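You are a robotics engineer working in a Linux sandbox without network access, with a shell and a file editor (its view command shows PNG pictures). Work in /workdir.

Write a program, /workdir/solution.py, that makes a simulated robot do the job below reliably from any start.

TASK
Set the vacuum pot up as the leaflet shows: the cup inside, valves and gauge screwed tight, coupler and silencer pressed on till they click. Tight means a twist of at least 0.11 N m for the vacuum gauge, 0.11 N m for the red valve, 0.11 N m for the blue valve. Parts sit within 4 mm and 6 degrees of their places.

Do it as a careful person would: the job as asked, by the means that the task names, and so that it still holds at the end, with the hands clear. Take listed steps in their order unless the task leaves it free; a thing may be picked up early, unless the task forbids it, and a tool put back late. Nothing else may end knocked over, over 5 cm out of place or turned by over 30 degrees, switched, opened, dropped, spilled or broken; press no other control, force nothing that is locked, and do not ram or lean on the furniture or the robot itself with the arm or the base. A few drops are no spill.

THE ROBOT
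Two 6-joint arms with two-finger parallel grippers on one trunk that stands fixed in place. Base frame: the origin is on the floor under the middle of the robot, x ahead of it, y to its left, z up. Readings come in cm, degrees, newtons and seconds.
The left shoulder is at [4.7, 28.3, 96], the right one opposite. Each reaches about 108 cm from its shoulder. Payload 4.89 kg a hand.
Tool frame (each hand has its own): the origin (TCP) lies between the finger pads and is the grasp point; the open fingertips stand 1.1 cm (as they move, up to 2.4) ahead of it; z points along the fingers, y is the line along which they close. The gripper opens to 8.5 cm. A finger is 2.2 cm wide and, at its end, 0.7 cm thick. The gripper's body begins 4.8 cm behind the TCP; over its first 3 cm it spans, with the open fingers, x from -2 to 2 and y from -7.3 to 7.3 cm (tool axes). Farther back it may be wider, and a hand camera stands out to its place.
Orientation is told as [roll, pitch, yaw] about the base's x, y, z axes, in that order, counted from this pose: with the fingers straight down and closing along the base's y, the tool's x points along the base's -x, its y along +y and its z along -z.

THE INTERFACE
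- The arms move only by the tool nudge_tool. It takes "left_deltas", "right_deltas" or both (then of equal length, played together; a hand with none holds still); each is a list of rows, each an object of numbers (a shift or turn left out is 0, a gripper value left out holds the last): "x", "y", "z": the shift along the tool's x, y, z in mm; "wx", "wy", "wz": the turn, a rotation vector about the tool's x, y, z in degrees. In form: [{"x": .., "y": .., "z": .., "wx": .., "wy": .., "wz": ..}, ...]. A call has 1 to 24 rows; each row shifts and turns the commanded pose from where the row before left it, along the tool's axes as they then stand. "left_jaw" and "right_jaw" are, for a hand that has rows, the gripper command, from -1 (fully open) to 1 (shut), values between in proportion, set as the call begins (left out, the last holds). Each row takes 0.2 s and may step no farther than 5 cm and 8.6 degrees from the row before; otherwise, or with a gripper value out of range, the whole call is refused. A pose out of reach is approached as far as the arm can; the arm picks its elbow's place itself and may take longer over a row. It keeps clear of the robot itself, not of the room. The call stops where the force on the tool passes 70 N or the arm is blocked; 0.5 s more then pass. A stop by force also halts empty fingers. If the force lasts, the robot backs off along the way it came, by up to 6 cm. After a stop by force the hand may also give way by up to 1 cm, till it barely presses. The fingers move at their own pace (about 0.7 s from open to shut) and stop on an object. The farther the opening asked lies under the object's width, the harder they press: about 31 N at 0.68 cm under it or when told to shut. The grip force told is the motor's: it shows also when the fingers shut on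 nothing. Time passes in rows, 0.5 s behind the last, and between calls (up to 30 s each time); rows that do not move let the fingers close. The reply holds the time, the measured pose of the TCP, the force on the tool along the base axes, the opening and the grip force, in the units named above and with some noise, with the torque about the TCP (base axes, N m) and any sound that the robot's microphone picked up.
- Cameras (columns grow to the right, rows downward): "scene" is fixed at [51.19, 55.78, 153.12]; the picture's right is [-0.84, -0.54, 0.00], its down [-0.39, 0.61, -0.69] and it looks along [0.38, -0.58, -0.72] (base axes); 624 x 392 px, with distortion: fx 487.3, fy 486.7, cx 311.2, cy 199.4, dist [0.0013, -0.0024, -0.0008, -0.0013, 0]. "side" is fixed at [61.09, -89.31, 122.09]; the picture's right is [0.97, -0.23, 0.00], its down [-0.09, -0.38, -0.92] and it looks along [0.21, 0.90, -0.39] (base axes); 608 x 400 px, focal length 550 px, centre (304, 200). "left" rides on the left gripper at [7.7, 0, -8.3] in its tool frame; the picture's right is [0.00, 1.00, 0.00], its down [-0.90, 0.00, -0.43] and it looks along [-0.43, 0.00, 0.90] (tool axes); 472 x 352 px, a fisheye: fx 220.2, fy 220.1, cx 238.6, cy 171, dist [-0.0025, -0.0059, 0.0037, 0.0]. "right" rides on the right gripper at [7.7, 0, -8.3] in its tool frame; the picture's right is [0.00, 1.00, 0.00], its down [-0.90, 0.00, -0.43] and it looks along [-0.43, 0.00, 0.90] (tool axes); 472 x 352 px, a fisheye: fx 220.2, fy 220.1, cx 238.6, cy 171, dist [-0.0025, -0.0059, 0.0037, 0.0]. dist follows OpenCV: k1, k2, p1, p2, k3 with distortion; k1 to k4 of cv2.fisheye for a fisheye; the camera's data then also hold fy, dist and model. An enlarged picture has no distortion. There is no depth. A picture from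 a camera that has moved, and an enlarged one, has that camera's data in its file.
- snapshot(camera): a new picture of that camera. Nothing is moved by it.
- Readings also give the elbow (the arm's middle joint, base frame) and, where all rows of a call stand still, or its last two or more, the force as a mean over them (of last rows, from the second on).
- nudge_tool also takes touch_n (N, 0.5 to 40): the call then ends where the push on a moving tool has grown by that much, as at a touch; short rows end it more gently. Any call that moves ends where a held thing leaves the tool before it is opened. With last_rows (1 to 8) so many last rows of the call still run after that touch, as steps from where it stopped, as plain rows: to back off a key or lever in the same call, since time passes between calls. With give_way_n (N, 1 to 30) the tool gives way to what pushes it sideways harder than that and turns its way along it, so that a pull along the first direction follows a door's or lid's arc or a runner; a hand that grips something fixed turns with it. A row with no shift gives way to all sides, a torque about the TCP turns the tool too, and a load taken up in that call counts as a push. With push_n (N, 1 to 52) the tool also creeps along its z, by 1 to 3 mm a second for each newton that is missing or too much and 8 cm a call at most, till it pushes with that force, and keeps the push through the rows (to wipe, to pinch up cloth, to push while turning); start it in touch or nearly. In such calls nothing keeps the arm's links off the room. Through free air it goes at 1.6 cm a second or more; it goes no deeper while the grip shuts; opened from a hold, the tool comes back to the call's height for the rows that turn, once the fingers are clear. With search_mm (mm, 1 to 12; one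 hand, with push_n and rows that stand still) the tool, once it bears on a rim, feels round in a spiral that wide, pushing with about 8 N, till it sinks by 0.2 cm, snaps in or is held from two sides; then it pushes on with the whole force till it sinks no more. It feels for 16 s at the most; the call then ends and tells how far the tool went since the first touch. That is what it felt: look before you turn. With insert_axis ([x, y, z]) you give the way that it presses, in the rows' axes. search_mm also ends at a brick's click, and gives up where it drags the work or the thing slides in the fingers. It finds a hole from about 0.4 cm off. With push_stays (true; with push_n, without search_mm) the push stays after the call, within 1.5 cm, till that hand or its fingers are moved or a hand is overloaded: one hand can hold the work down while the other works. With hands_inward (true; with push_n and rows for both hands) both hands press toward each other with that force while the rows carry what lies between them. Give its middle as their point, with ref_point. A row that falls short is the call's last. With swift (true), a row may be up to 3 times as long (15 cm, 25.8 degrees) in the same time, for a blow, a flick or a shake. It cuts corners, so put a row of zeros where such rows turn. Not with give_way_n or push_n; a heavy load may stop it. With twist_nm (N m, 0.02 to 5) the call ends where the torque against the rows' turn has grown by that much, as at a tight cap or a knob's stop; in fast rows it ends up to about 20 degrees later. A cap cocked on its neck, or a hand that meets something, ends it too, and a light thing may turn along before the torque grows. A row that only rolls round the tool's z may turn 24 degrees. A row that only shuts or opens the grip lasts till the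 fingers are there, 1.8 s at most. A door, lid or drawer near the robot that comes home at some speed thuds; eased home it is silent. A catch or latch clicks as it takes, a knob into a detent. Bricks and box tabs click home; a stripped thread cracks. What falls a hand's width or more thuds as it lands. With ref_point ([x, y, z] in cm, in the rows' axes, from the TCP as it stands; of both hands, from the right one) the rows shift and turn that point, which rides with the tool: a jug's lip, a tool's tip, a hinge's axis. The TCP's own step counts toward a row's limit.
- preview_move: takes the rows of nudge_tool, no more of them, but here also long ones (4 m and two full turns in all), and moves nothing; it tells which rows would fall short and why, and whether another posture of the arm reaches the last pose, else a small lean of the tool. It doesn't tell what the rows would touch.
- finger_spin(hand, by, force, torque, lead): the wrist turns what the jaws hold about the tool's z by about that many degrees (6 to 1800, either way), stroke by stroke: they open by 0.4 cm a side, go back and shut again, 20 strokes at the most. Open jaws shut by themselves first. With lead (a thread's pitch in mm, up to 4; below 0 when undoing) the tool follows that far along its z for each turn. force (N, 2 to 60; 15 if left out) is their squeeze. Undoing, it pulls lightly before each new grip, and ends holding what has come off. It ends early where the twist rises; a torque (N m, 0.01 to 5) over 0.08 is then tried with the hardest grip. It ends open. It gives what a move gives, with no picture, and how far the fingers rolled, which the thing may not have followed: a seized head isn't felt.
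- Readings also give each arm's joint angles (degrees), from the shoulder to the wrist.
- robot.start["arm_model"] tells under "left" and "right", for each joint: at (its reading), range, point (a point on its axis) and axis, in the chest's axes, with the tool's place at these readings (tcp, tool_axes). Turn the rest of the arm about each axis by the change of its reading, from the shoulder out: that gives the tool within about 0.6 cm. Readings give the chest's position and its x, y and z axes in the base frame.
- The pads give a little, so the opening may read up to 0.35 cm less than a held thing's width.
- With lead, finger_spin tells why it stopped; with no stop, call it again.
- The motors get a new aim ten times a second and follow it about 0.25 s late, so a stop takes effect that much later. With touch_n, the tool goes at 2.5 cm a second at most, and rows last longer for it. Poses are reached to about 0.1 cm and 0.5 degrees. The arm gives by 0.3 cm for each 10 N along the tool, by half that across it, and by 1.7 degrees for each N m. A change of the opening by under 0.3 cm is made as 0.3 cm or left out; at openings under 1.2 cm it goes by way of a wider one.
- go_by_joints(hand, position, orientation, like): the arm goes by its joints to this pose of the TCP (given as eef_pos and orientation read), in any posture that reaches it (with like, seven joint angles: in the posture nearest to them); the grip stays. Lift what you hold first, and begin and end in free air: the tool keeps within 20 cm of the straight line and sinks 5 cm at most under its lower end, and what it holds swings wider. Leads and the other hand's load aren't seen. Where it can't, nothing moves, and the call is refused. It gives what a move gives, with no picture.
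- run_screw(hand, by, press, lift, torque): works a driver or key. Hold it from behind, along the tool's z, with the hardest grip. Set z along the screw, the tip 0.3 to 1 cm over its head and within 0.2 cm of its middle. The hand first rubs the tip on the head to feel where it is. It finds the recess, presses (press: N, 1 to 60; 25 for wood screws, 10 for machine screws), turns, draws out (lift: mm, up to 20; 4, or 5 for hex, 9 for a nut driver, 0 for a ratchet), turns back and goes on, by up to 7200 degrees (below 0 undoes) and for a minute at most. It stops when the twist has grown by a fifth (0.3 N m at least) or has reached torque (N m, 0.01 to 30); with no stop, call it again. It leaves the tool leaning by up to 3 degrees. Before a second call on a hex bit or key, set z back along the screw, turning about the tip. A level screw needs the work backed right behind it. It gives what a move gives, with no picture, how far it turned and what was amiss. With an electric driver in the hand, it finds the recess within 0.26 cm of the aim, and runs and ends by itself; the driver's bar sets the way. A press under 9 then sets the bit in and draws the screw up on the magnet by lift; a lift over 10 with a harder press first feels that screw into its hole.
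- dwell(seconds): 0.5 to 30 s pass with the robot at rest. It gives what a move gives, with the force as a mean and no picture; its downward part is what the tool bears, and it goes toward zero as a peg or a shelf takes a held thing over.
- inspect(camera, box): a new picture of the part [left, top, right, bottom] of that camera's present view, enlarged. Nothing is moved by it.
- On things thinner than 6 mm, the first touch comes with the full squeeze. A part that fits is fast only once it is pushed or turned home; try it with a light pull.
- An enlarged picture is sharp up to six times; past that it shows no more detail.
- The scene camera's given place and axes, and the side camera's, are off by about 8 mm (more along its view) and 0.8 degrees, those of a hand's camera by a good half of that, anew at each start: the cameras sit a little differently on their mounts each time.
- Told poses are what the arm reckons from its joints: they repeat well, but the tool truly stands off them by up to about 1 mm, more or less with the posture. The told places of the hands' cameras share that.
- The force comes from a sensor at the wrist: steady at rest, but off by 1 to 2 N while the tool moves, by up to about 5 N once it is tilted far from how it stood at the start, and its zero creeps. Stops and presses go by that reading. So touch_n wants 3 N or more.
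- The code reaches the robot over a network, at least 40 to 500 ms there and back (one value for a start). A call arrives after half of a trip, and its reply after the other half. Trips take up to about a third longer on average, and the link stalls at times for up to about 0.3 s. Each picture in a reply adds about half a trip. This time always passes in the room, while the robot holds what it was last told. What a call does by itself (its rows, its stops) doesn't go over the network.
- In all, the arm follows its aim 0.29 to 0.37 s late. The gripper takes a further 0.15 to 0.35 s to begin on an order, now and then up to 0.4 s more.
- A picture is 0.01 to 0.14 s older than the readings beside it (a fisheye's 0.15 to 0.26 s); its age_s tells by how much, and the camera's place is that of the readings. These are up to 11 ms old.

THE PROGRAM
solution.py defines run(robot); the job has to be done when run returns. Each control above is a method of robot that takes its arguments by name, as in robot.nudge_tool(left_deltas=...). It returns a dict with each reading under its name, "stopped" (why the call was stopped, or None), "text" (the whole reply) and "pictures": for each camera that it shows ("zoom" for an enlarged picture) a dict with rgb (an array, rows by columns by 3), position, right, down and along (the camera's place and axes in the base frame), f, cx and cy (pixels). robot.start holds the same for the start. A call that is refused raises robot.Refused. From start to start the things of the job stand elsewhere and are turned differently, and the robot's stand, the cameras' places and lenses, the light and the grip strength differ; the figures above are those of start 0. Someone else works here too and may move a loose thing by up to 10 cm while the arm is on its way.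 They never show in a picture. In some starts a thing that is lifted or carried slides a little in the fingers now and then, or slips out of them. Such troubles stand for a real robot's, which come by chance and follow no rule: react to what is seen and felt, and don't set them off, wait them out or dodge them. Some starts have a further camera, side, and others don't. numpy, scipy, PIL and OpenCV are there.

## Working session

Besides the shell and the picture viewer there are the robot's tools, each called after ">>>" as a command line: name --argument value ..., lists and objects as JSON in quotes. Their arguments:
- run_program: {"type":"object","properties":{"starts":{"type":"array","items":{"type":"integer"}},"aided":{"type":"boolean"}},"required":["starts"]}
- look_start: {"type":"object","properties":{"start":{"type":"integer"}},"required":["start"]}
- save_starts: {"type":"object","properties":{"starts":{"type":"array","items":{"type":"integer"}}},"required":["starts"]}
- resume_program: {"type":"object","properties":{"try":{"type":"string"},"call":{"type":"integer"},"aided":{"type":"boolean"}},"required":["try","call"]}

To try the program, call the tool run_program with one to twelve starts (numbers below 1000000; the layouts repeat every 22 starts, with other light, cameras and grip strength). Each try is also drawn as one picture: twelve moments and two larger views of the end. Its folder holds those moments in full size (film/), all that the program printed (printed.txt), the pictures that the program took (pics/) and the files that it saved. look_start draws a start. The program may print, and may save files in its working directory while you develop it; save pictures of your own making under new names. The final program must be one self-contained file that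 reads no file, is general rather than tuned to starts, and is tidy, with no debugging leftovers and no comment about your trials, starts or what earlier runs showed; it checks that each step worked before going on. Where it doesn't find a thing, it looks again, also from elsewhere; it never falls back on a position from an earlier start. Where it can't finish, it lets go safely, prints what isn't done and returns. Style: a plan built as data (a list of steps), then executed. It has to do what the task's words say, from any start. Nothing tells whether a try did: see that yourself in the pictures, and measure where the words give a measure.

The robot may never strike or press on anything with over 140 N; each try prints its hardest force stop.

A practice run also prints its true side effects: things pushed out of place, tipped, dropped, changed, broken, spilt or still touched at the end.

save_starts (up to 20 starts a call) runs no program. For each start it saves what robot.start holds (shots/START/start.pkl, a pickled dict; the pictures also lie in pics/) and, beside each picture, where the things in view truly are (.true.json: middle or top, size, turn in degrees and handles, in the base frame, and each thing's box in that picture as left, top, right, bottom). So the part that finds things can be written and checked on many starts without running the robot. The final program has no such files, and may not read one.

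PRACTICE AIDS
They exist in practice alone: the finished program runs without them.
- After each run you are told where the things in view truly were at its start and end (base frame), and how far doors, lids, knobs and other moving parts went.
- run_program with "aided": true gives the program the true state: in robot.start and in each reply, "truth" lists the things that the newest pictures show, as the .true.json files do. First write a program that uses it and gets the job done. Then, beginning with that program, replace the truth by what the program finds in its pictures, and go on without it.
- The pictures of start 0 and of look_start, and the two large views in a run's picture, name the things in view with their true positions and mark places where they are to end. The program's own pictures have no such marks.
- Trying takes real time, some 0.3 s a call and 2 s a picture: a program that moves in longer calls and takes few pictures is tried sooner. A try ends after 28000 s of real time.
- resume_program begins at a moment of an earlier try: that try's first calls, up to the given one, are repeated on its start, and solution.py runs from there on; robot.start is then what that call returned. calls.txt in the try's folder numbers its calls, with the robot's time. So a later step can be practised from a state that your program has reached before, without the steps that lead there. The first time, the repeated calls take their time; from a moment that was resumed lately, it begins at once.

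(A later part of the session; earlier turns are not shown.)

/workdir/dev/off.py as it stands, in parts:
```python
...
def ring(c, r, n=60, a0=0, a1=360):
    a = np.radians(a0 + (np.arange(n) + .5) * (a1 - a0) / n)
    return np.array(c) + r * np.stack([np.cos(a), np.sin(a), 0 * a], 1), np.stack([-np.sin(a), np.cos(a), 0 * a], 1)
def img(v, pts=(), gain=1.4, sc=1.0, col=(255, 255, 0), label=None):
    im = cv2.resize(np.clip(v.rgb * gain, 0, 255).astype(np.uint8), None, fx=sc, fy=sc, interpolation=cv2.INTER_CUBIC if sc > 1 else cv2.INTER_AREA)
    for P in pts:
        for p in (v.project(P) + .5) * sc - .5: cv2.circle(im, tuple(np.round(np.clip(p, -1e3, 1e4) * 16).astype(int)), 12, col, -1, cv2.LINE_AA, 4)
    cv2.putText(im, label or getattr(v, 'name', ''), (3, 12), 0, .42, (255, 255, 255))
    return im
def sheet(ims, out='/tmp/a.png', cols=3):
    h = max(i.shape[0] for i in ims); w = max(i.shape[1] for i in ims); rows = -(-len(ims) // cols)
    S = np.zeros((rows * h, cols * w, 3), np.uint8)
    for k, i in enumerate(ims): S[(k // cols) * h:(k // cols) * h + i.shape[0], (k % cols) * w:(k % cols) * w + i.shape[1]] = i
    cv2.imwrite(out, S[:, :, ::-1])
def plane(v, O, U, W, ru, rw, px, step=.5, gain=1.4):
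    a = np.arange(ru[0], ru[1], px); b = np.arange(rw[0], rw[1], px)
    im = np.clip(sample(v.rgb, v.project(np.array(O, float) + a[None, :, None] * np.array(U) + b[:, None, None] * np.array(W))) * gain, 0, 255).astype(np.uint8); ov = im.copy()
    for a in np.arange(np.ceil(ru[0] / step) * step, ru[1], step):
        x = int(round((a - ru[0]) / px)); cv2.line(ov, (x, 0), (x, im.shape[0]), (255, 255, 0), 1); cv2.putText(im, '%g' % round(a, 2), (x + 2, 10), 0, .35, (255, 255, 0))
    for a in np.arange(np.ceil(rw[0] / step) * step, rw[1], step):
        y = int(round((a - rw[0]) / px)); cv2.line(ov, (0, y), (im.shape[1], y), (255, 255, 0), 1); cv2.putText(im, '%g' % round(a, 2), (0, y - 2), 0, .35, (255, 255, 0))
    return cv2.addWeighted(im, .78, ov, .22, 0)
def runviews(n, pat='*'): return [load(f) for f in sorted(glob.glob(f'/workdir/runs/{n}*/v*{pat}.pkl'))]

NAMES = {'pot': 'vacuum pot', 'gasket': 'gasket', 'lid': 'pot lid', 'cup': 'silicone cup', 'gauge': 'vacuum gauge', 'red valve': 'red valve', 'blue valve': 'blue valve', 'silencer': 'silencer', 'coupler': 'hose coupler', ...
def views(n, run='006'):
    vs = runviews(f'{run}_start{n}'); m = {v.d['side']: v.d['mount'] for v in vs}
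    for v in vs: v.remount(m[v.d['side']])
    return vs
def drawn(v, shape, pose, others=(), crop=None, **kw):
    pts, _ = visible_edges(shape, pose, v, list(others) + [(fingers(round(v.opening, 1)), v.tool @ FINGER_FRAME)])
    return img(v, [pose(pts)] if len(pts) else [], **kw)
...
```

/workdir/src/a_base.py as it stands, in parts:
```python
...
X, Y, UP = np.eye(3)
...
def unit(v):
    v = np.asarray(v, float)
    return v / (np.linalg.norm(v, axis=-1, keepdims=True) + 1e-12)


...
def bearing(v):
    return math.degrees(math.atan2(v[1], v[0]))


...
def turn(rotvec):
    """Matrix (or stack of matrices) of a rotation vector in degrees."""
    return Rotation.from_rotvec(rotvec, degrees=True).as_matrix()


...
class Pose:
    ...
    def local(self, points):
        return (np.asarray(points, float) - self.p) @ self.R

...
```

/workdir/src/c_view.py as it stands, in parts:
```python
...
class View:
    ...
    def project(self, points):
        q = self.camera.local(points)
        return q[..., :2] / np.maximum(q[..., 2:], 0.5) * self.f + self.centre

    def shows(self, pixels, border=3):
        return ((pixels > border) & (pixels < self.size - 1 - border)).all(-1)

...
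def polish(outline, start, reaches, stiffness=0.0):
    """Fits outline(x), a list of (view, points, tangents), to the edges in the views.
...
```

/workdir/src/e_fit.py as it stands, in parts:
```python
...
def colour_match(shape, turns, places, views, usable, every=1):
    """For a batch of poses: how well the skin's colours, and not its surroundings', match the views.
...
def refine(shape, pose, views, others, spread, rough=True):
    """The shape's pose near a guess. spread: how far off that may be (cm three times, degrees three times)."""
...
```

View /workdir/start0/pics/000_scene.png

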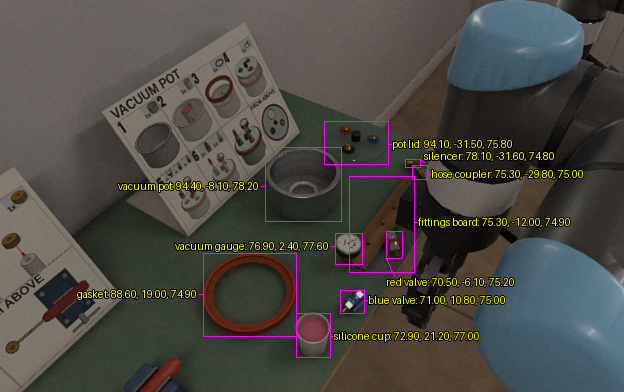

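View /tmp/a.png

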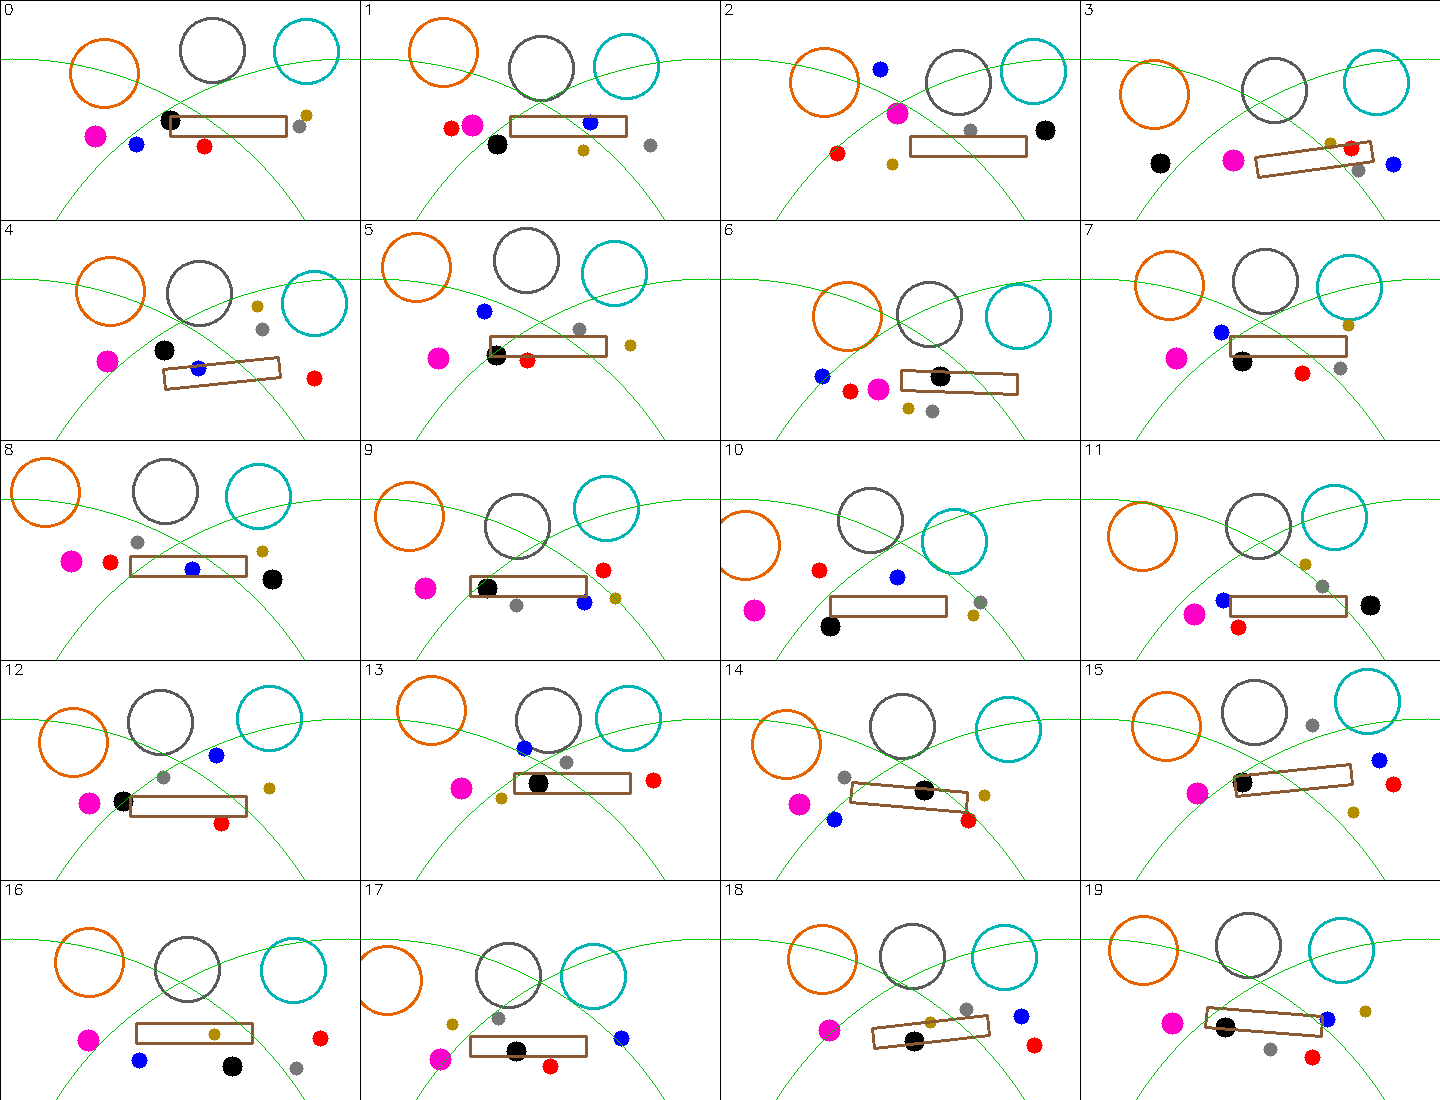

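```bash
cd /workdir/dev && ls ../runs/005_start0/*.pkl | xargs -n1 basename | tr '\n' ' ' && cat > t3.py <<'EOF'
from off import *
vs=[v for v in runviews('005_start0') if v.name.endswith('pot')]
t=vs[0].d['truth']['vacuum pot']; print(t)
P=Pose([*t['centre'][:2],74.0]); S=SHAPES['pot']
sheet([drawn(v,S,P,gain=1.8) for v in vs],cols=3)
EOF
python t3.py
```

```text
v003cal.pkl v005cal.pkl v006cal.pkl v008lid.pkl v009lid.pkl v010lid.pkl v012lid.pkl v013lid.pkl v014lid.pkl v016lid.pkl v017lid.pkl v018lid.pkl v021pot.pkl v022pot.pkl v023pot.pkl v025pot.pkl v026pot.pkl v027pot.pkl {'name': 'vacuum pot', 'centre': [94.4, -8.1, 78.2], 'size': [16.2, 16.2, 8.5], 'yaw': 49.0, 'tilt': 0, 'foot_top_z': [74.0, 82.5]}
```

View /tmp/a.png

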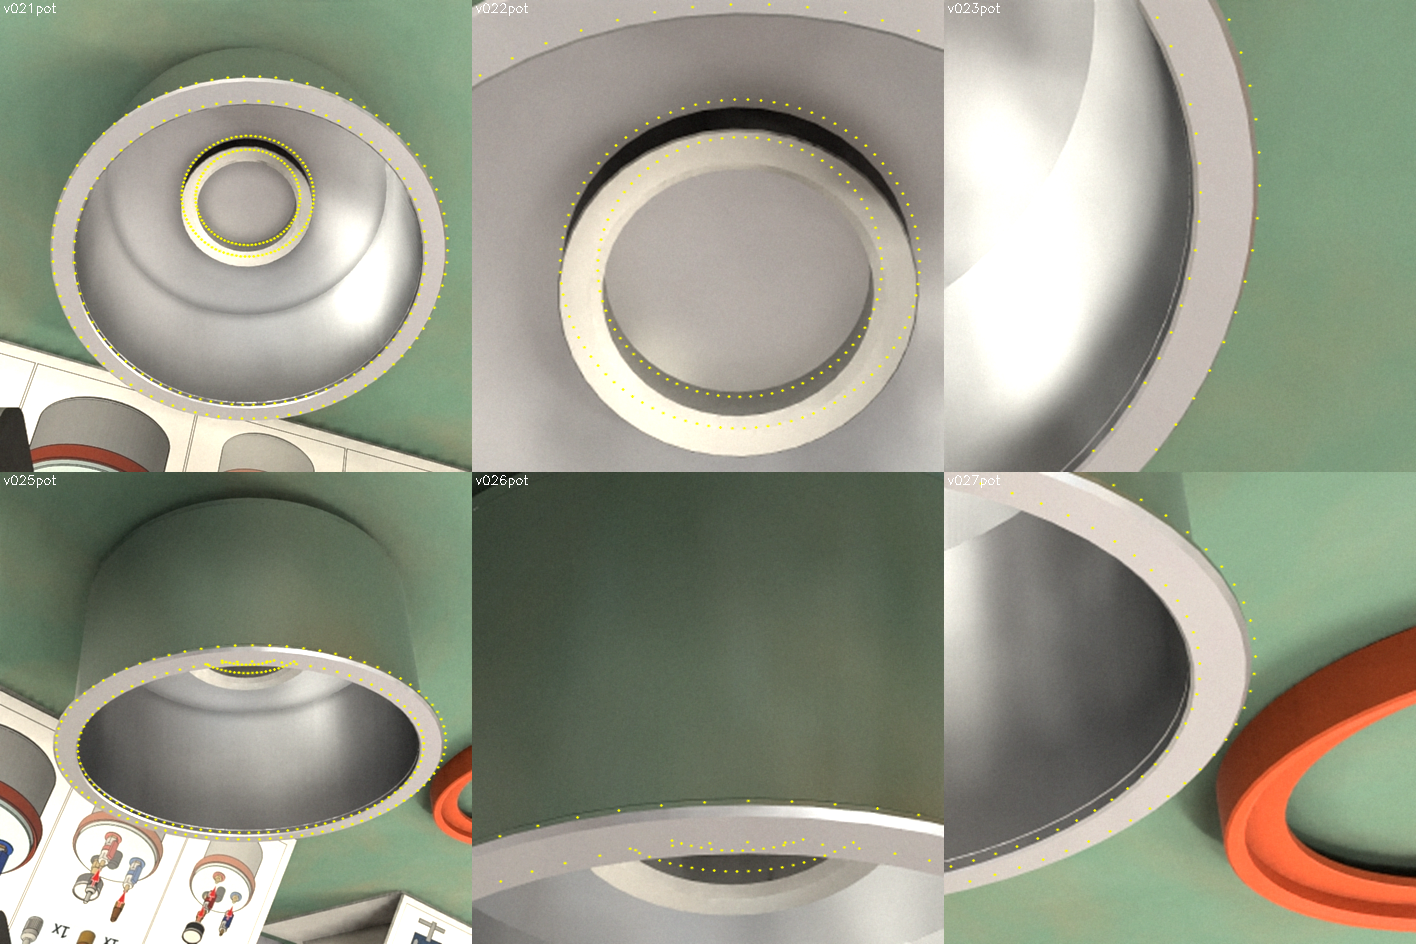

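```bash
cd /workdir/dev && cat > t3.py <<'EOF'
from off import *
vs=[v for v in runviews('005_start0') if v.name.endswith('pot')]
P=Pose([94.4,-8.1,74.0]); S=SHAPES['pot']
def fit(r,z,vv,a0=0,a1=360,free=True):
    def outline(x):
        p,t=ring([94.4+x[2],-8.1+x[3],74+x[1]],x[0],80,a0,a1)
        return [(v,p,t) for v in vv]
    x,s=polish(outline,[r,z,0,0],(8,5,3,2),[0,0,60,60]); print(x.round(2),round(s,2)); return outline(x)[0][1]
pts=[fit(8.0,8.5,[vs[0],vs[2],vs[3],vs[5]]),fit(7.17,8.5,[vs[0],vs[2],vs[3],vs[5]]),fit(3.3,2.1,[vs[0],vs[1]]),fit(2.6,2.1,[vs[0],vs[1]]),fit(2.5,.9,[vs[0],vs[1]],-50,90)]
ims=[img(v,pts,gain=1.6) for v in (vs[0],vs[1],vs[4])]
S=SHAPES['gauge']
for n in (0,1,2):
    vv=[v for v in views(n) if v.name.endswith('gauge')]; t=vv[0].d['truth']['vacuum gauge']; print(t)
    ims+=[img(vv[0],gain=1.6)]
sheet(ims,cols=3)
EOF
python t3.py
```

```text
[ 8.04  8.59  0.07 -0.07] 0.82
[ 7.1   8.61  0.08 -0.03] 0.91
[ 3.21  2.51  0.   -0.05] 0.97
[ 2.46  2.32  0.   -0.05] 0.89
[ 2.46  1.37  0.   -0.05] 0.97
{'name': 'vacuum gauge', 'centre': [76.9, 2.4, 77.6], 'size': [5.0, 5.0, 5.4], 'yaw': -69.0, 'tilt': 0, 'foot_top_z': [74.9, 80.3]}
{'name': 'vacuum gauge', 'centre': [70.9, 10.6, 75.9], 'size': [5.0, 5.0, 5.4], 'yaw': 174.0, 'tilt': 68, 'foot_top_z': [71.8, 80.0]}
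{'name': 'vacuum gauge', 'centre': [74.3, -36.4, 76.7], 'size': [5.0, 5.0, 5.4], 'yaw': -13.0, 'tilt': 0, 'foot_top_z': [74.0, 79.4]}
```

View /tmp/a.png

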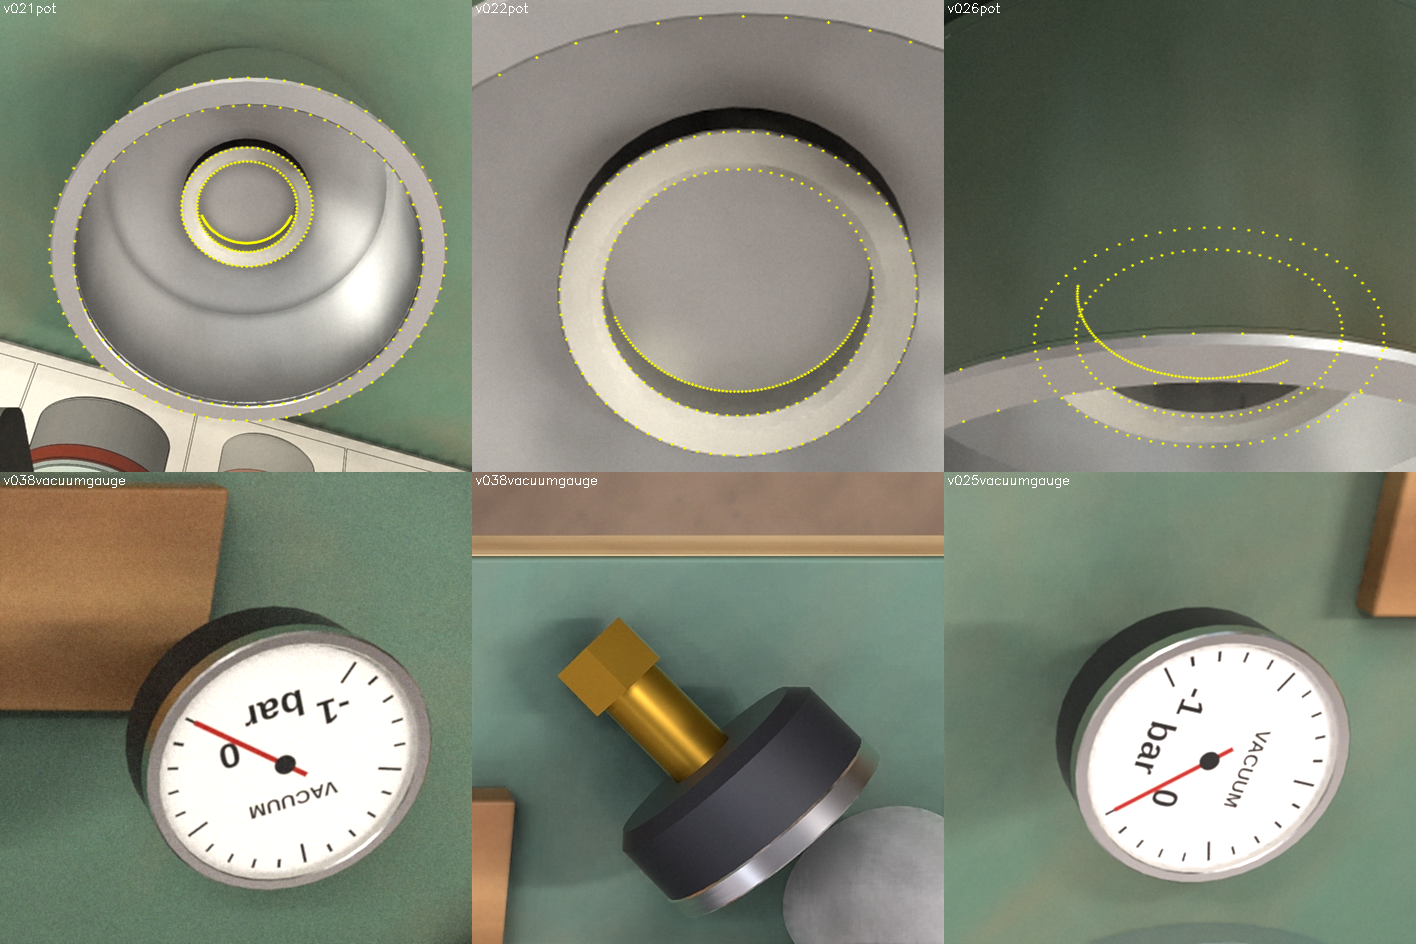

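```bash
cd /workdir/dev && cat > t3.py <<'EOF'
from off import *
def fitrim(name, r, z, ns, tag, a=None):
    out=[]
    for n in ns:
        vs=views(n); t=vs[-1].d['truth'][NAMES[name]]; c=np.array([*t['centre'][:2],t['foot_top_z'][0]])
        if t['tilt']>2: continue
        use=[v for v in vs if v.name.endswith(tag) and v.shows(v.project(c+UP*z),30)]
        if len(use)<2: continue
        def outline(x):
            o=[]
            for v in use:
                b=bearing(v.camera.p-c)
                p,t=ring(c+[x[2],x[3],x[1]],x[0],60,*((0,360) if a is None else (b+a[0],b+a[1]))); o.append((v,p,t))
            return o
        x,s=polish(outline,[r,z,0,0],(4,3,2),[0,0,10,10]); out.append([*x,s])
    out=np.array(out); print(name,r,z,len(out),np.median(out,0).round(2),out.std(0).round(2))
N=range(10)
fitrim('pot',8.03,8.5,N,'sur'); fitrim('pot',7.1,8.5,N,'sur'); fitrim('pot',3.25,2.0,N,'sur',(110,250)); 
fitrim('gauge',2.5,5.4,N,'gauge',(100,260));fitrim('gauge',2.2,5.3,N,'gauge'); fitrim('gauge',2.45,3.6,N,'gauge',(-70,70));fitrim('gauge',2.5,4.9,N,'gauge',(-60,60))
fitrim('gasket',8.65,1.8,N,'sur',(100,260)); fitrim('gasket',8.65,0,N,'sur',(-60,60)); fitrim('gasket',7.0,1.08,N,'sur',(-60,60)); fitrim('lid',8.1,1.2,N,'sur',(100,260)); fitrim('cup',2.85,6,N,'sur')
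vs=[v for v in views(1) if v.name.endswith('gauge')]; S=SHAPES['gauge']; c=np.array([70.9,10.6,75.9])
Rs=np.array([turn(UP*y)@turn(Y*68) for y in range(0,360,10)]); ps=c-Rs@S.middle
k=colour_match(S,Rs,ps,vs,lambda v,p:1).argmax(); P=refine(S,Pose(ps[k],Rs[k]),vs,[],[.4,.4,.4,8,8,8]).pose
ims=[plane(v,P.p,P.axis,unit(np.cross(P.axis,v.camera.p-P.p)),(-.4,5.9),(-2.9,2.9),.0125) for v in vs]
S=SHAPES['coupler']
for n in (1,2,4,7):
    vs=[v for v in views(n) if v.name.endswith('coupler')]; t=vs[0].d['truth']['hose coupler']; c=np.array(t['centre']); print(t)
    Rs=np.array([turn(UP*y)@turn(Y*t['tilt']) for y in range(0,360,10)]); ps=c-Rs@S.middle
    k=colour_match(S,Rs,ps,vs,lambda v,p:1).argmax(); P=refine(S,Pose(ps[k],Rs[k]),vs,[],[.2,.2,.1,3,3,8]).pose
    v=min(vs,key=lambda v:abs(P.local(v.camera.p)[2]-2))
    ims.append(plane(v,P.p,P.axis,unit(np.cross(P.axis,v.camera.p-P.p)),(-.4,5.2),(-1.5,1.5),.0125))
sheet(ims,cols=3)
EOF
python t3.py
```

```text
pot 8.03 8.5 4 [ 8.09  8.35  0.08 -0.02  0.88] [0.05 0.21 0.17 0.03 0.11]
pot 7.1 8.5 4 [ 7.16  8.48  0.06 -0.02  0.87] [0.03 0.19 0.14 0.03 0.1 ]
pot 3.25 2.0 7 [ 3.24  2.28 -0.   -0.06  1.  ] [0.03 0.2  0.1  0.09 0.12]
gauge 2.5 5.4 9 [2.45 5.52 0.01 0.02 0.68] [0.07 0.12 0.03 0.03 0.11]
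gauge 2.2 5.3 9 [ 2.23  5.33  0.02 -0.02  0.65] [0.02 0.06 0.04 0.01 0.17]
gauge 2.45 3.6 9 [ 2.49  3.69  0.04 -0.02  0.77] [0.01 0.1  0.07 0.03 0.15]
gauge 2.5 4.9 9 [ 2.54  5.13  0.01 -0.02  0.74] [0.05 0.16 0.06 0.02 0.12]
gasket 8.65 1.8 4 [ 8.68  1.87 -0.01 -0.07  0.85] [0.08 0.36 0.01 0.05 0.11]
gasket 8.65 0 5 [ 8.65  0.07  0.   -0.04  0.97] [0.06 0.94 0.07 0.06 0.11]
gasket 7.0 1.08 4 [ 6.98  1.16  0.   -0.05  1.  ] [0.05 0.28 0.05 0.05 0.04]
lid 8.1 1.2 6 [ 7.99  1.3   0.   -0.01  0.8 ] [0.04 0.14 0.08 0.06 0.11]
cup 2.85 6 6 [ 2.87  6.03  0.04 -0.02  1.  ] [0.01 0.04 0.05 0.01 0.04]
{'name': 'hose coupler', 'centre': [70.7, -27.5, 75.0], 'size': [2.0, 2.0, 4.5], 'yaw': 137.0, 'tilt': 90, 'foot_top_z': [74.0, 76.0]}
{'name': 'hose coupler', 'centre': [74.4, -17.5, 75.2], 'size': [2.0, 2.0, 4.5], 'yaw': 18.0, 'tilt': 85, 'foot_top_z': [74.0, 76.4]}
{'name': 'hose coupler', 'centre': [79.7, -20.6, 75.0], 'size': [2.0, 2.0, 4.5], 'yaw': 57.0, 'tilt': 90, 'foot_top_z': [74.0, 76.0]}
{'name': 'hose coupler', 'centre': [70.0, -20.2, 75.0], 'size': [2.0, 2.0, 4.5], 'yaw': 63.0, 'tilt': 90, 'foot_top_z': [74.0, 76.0]}
```

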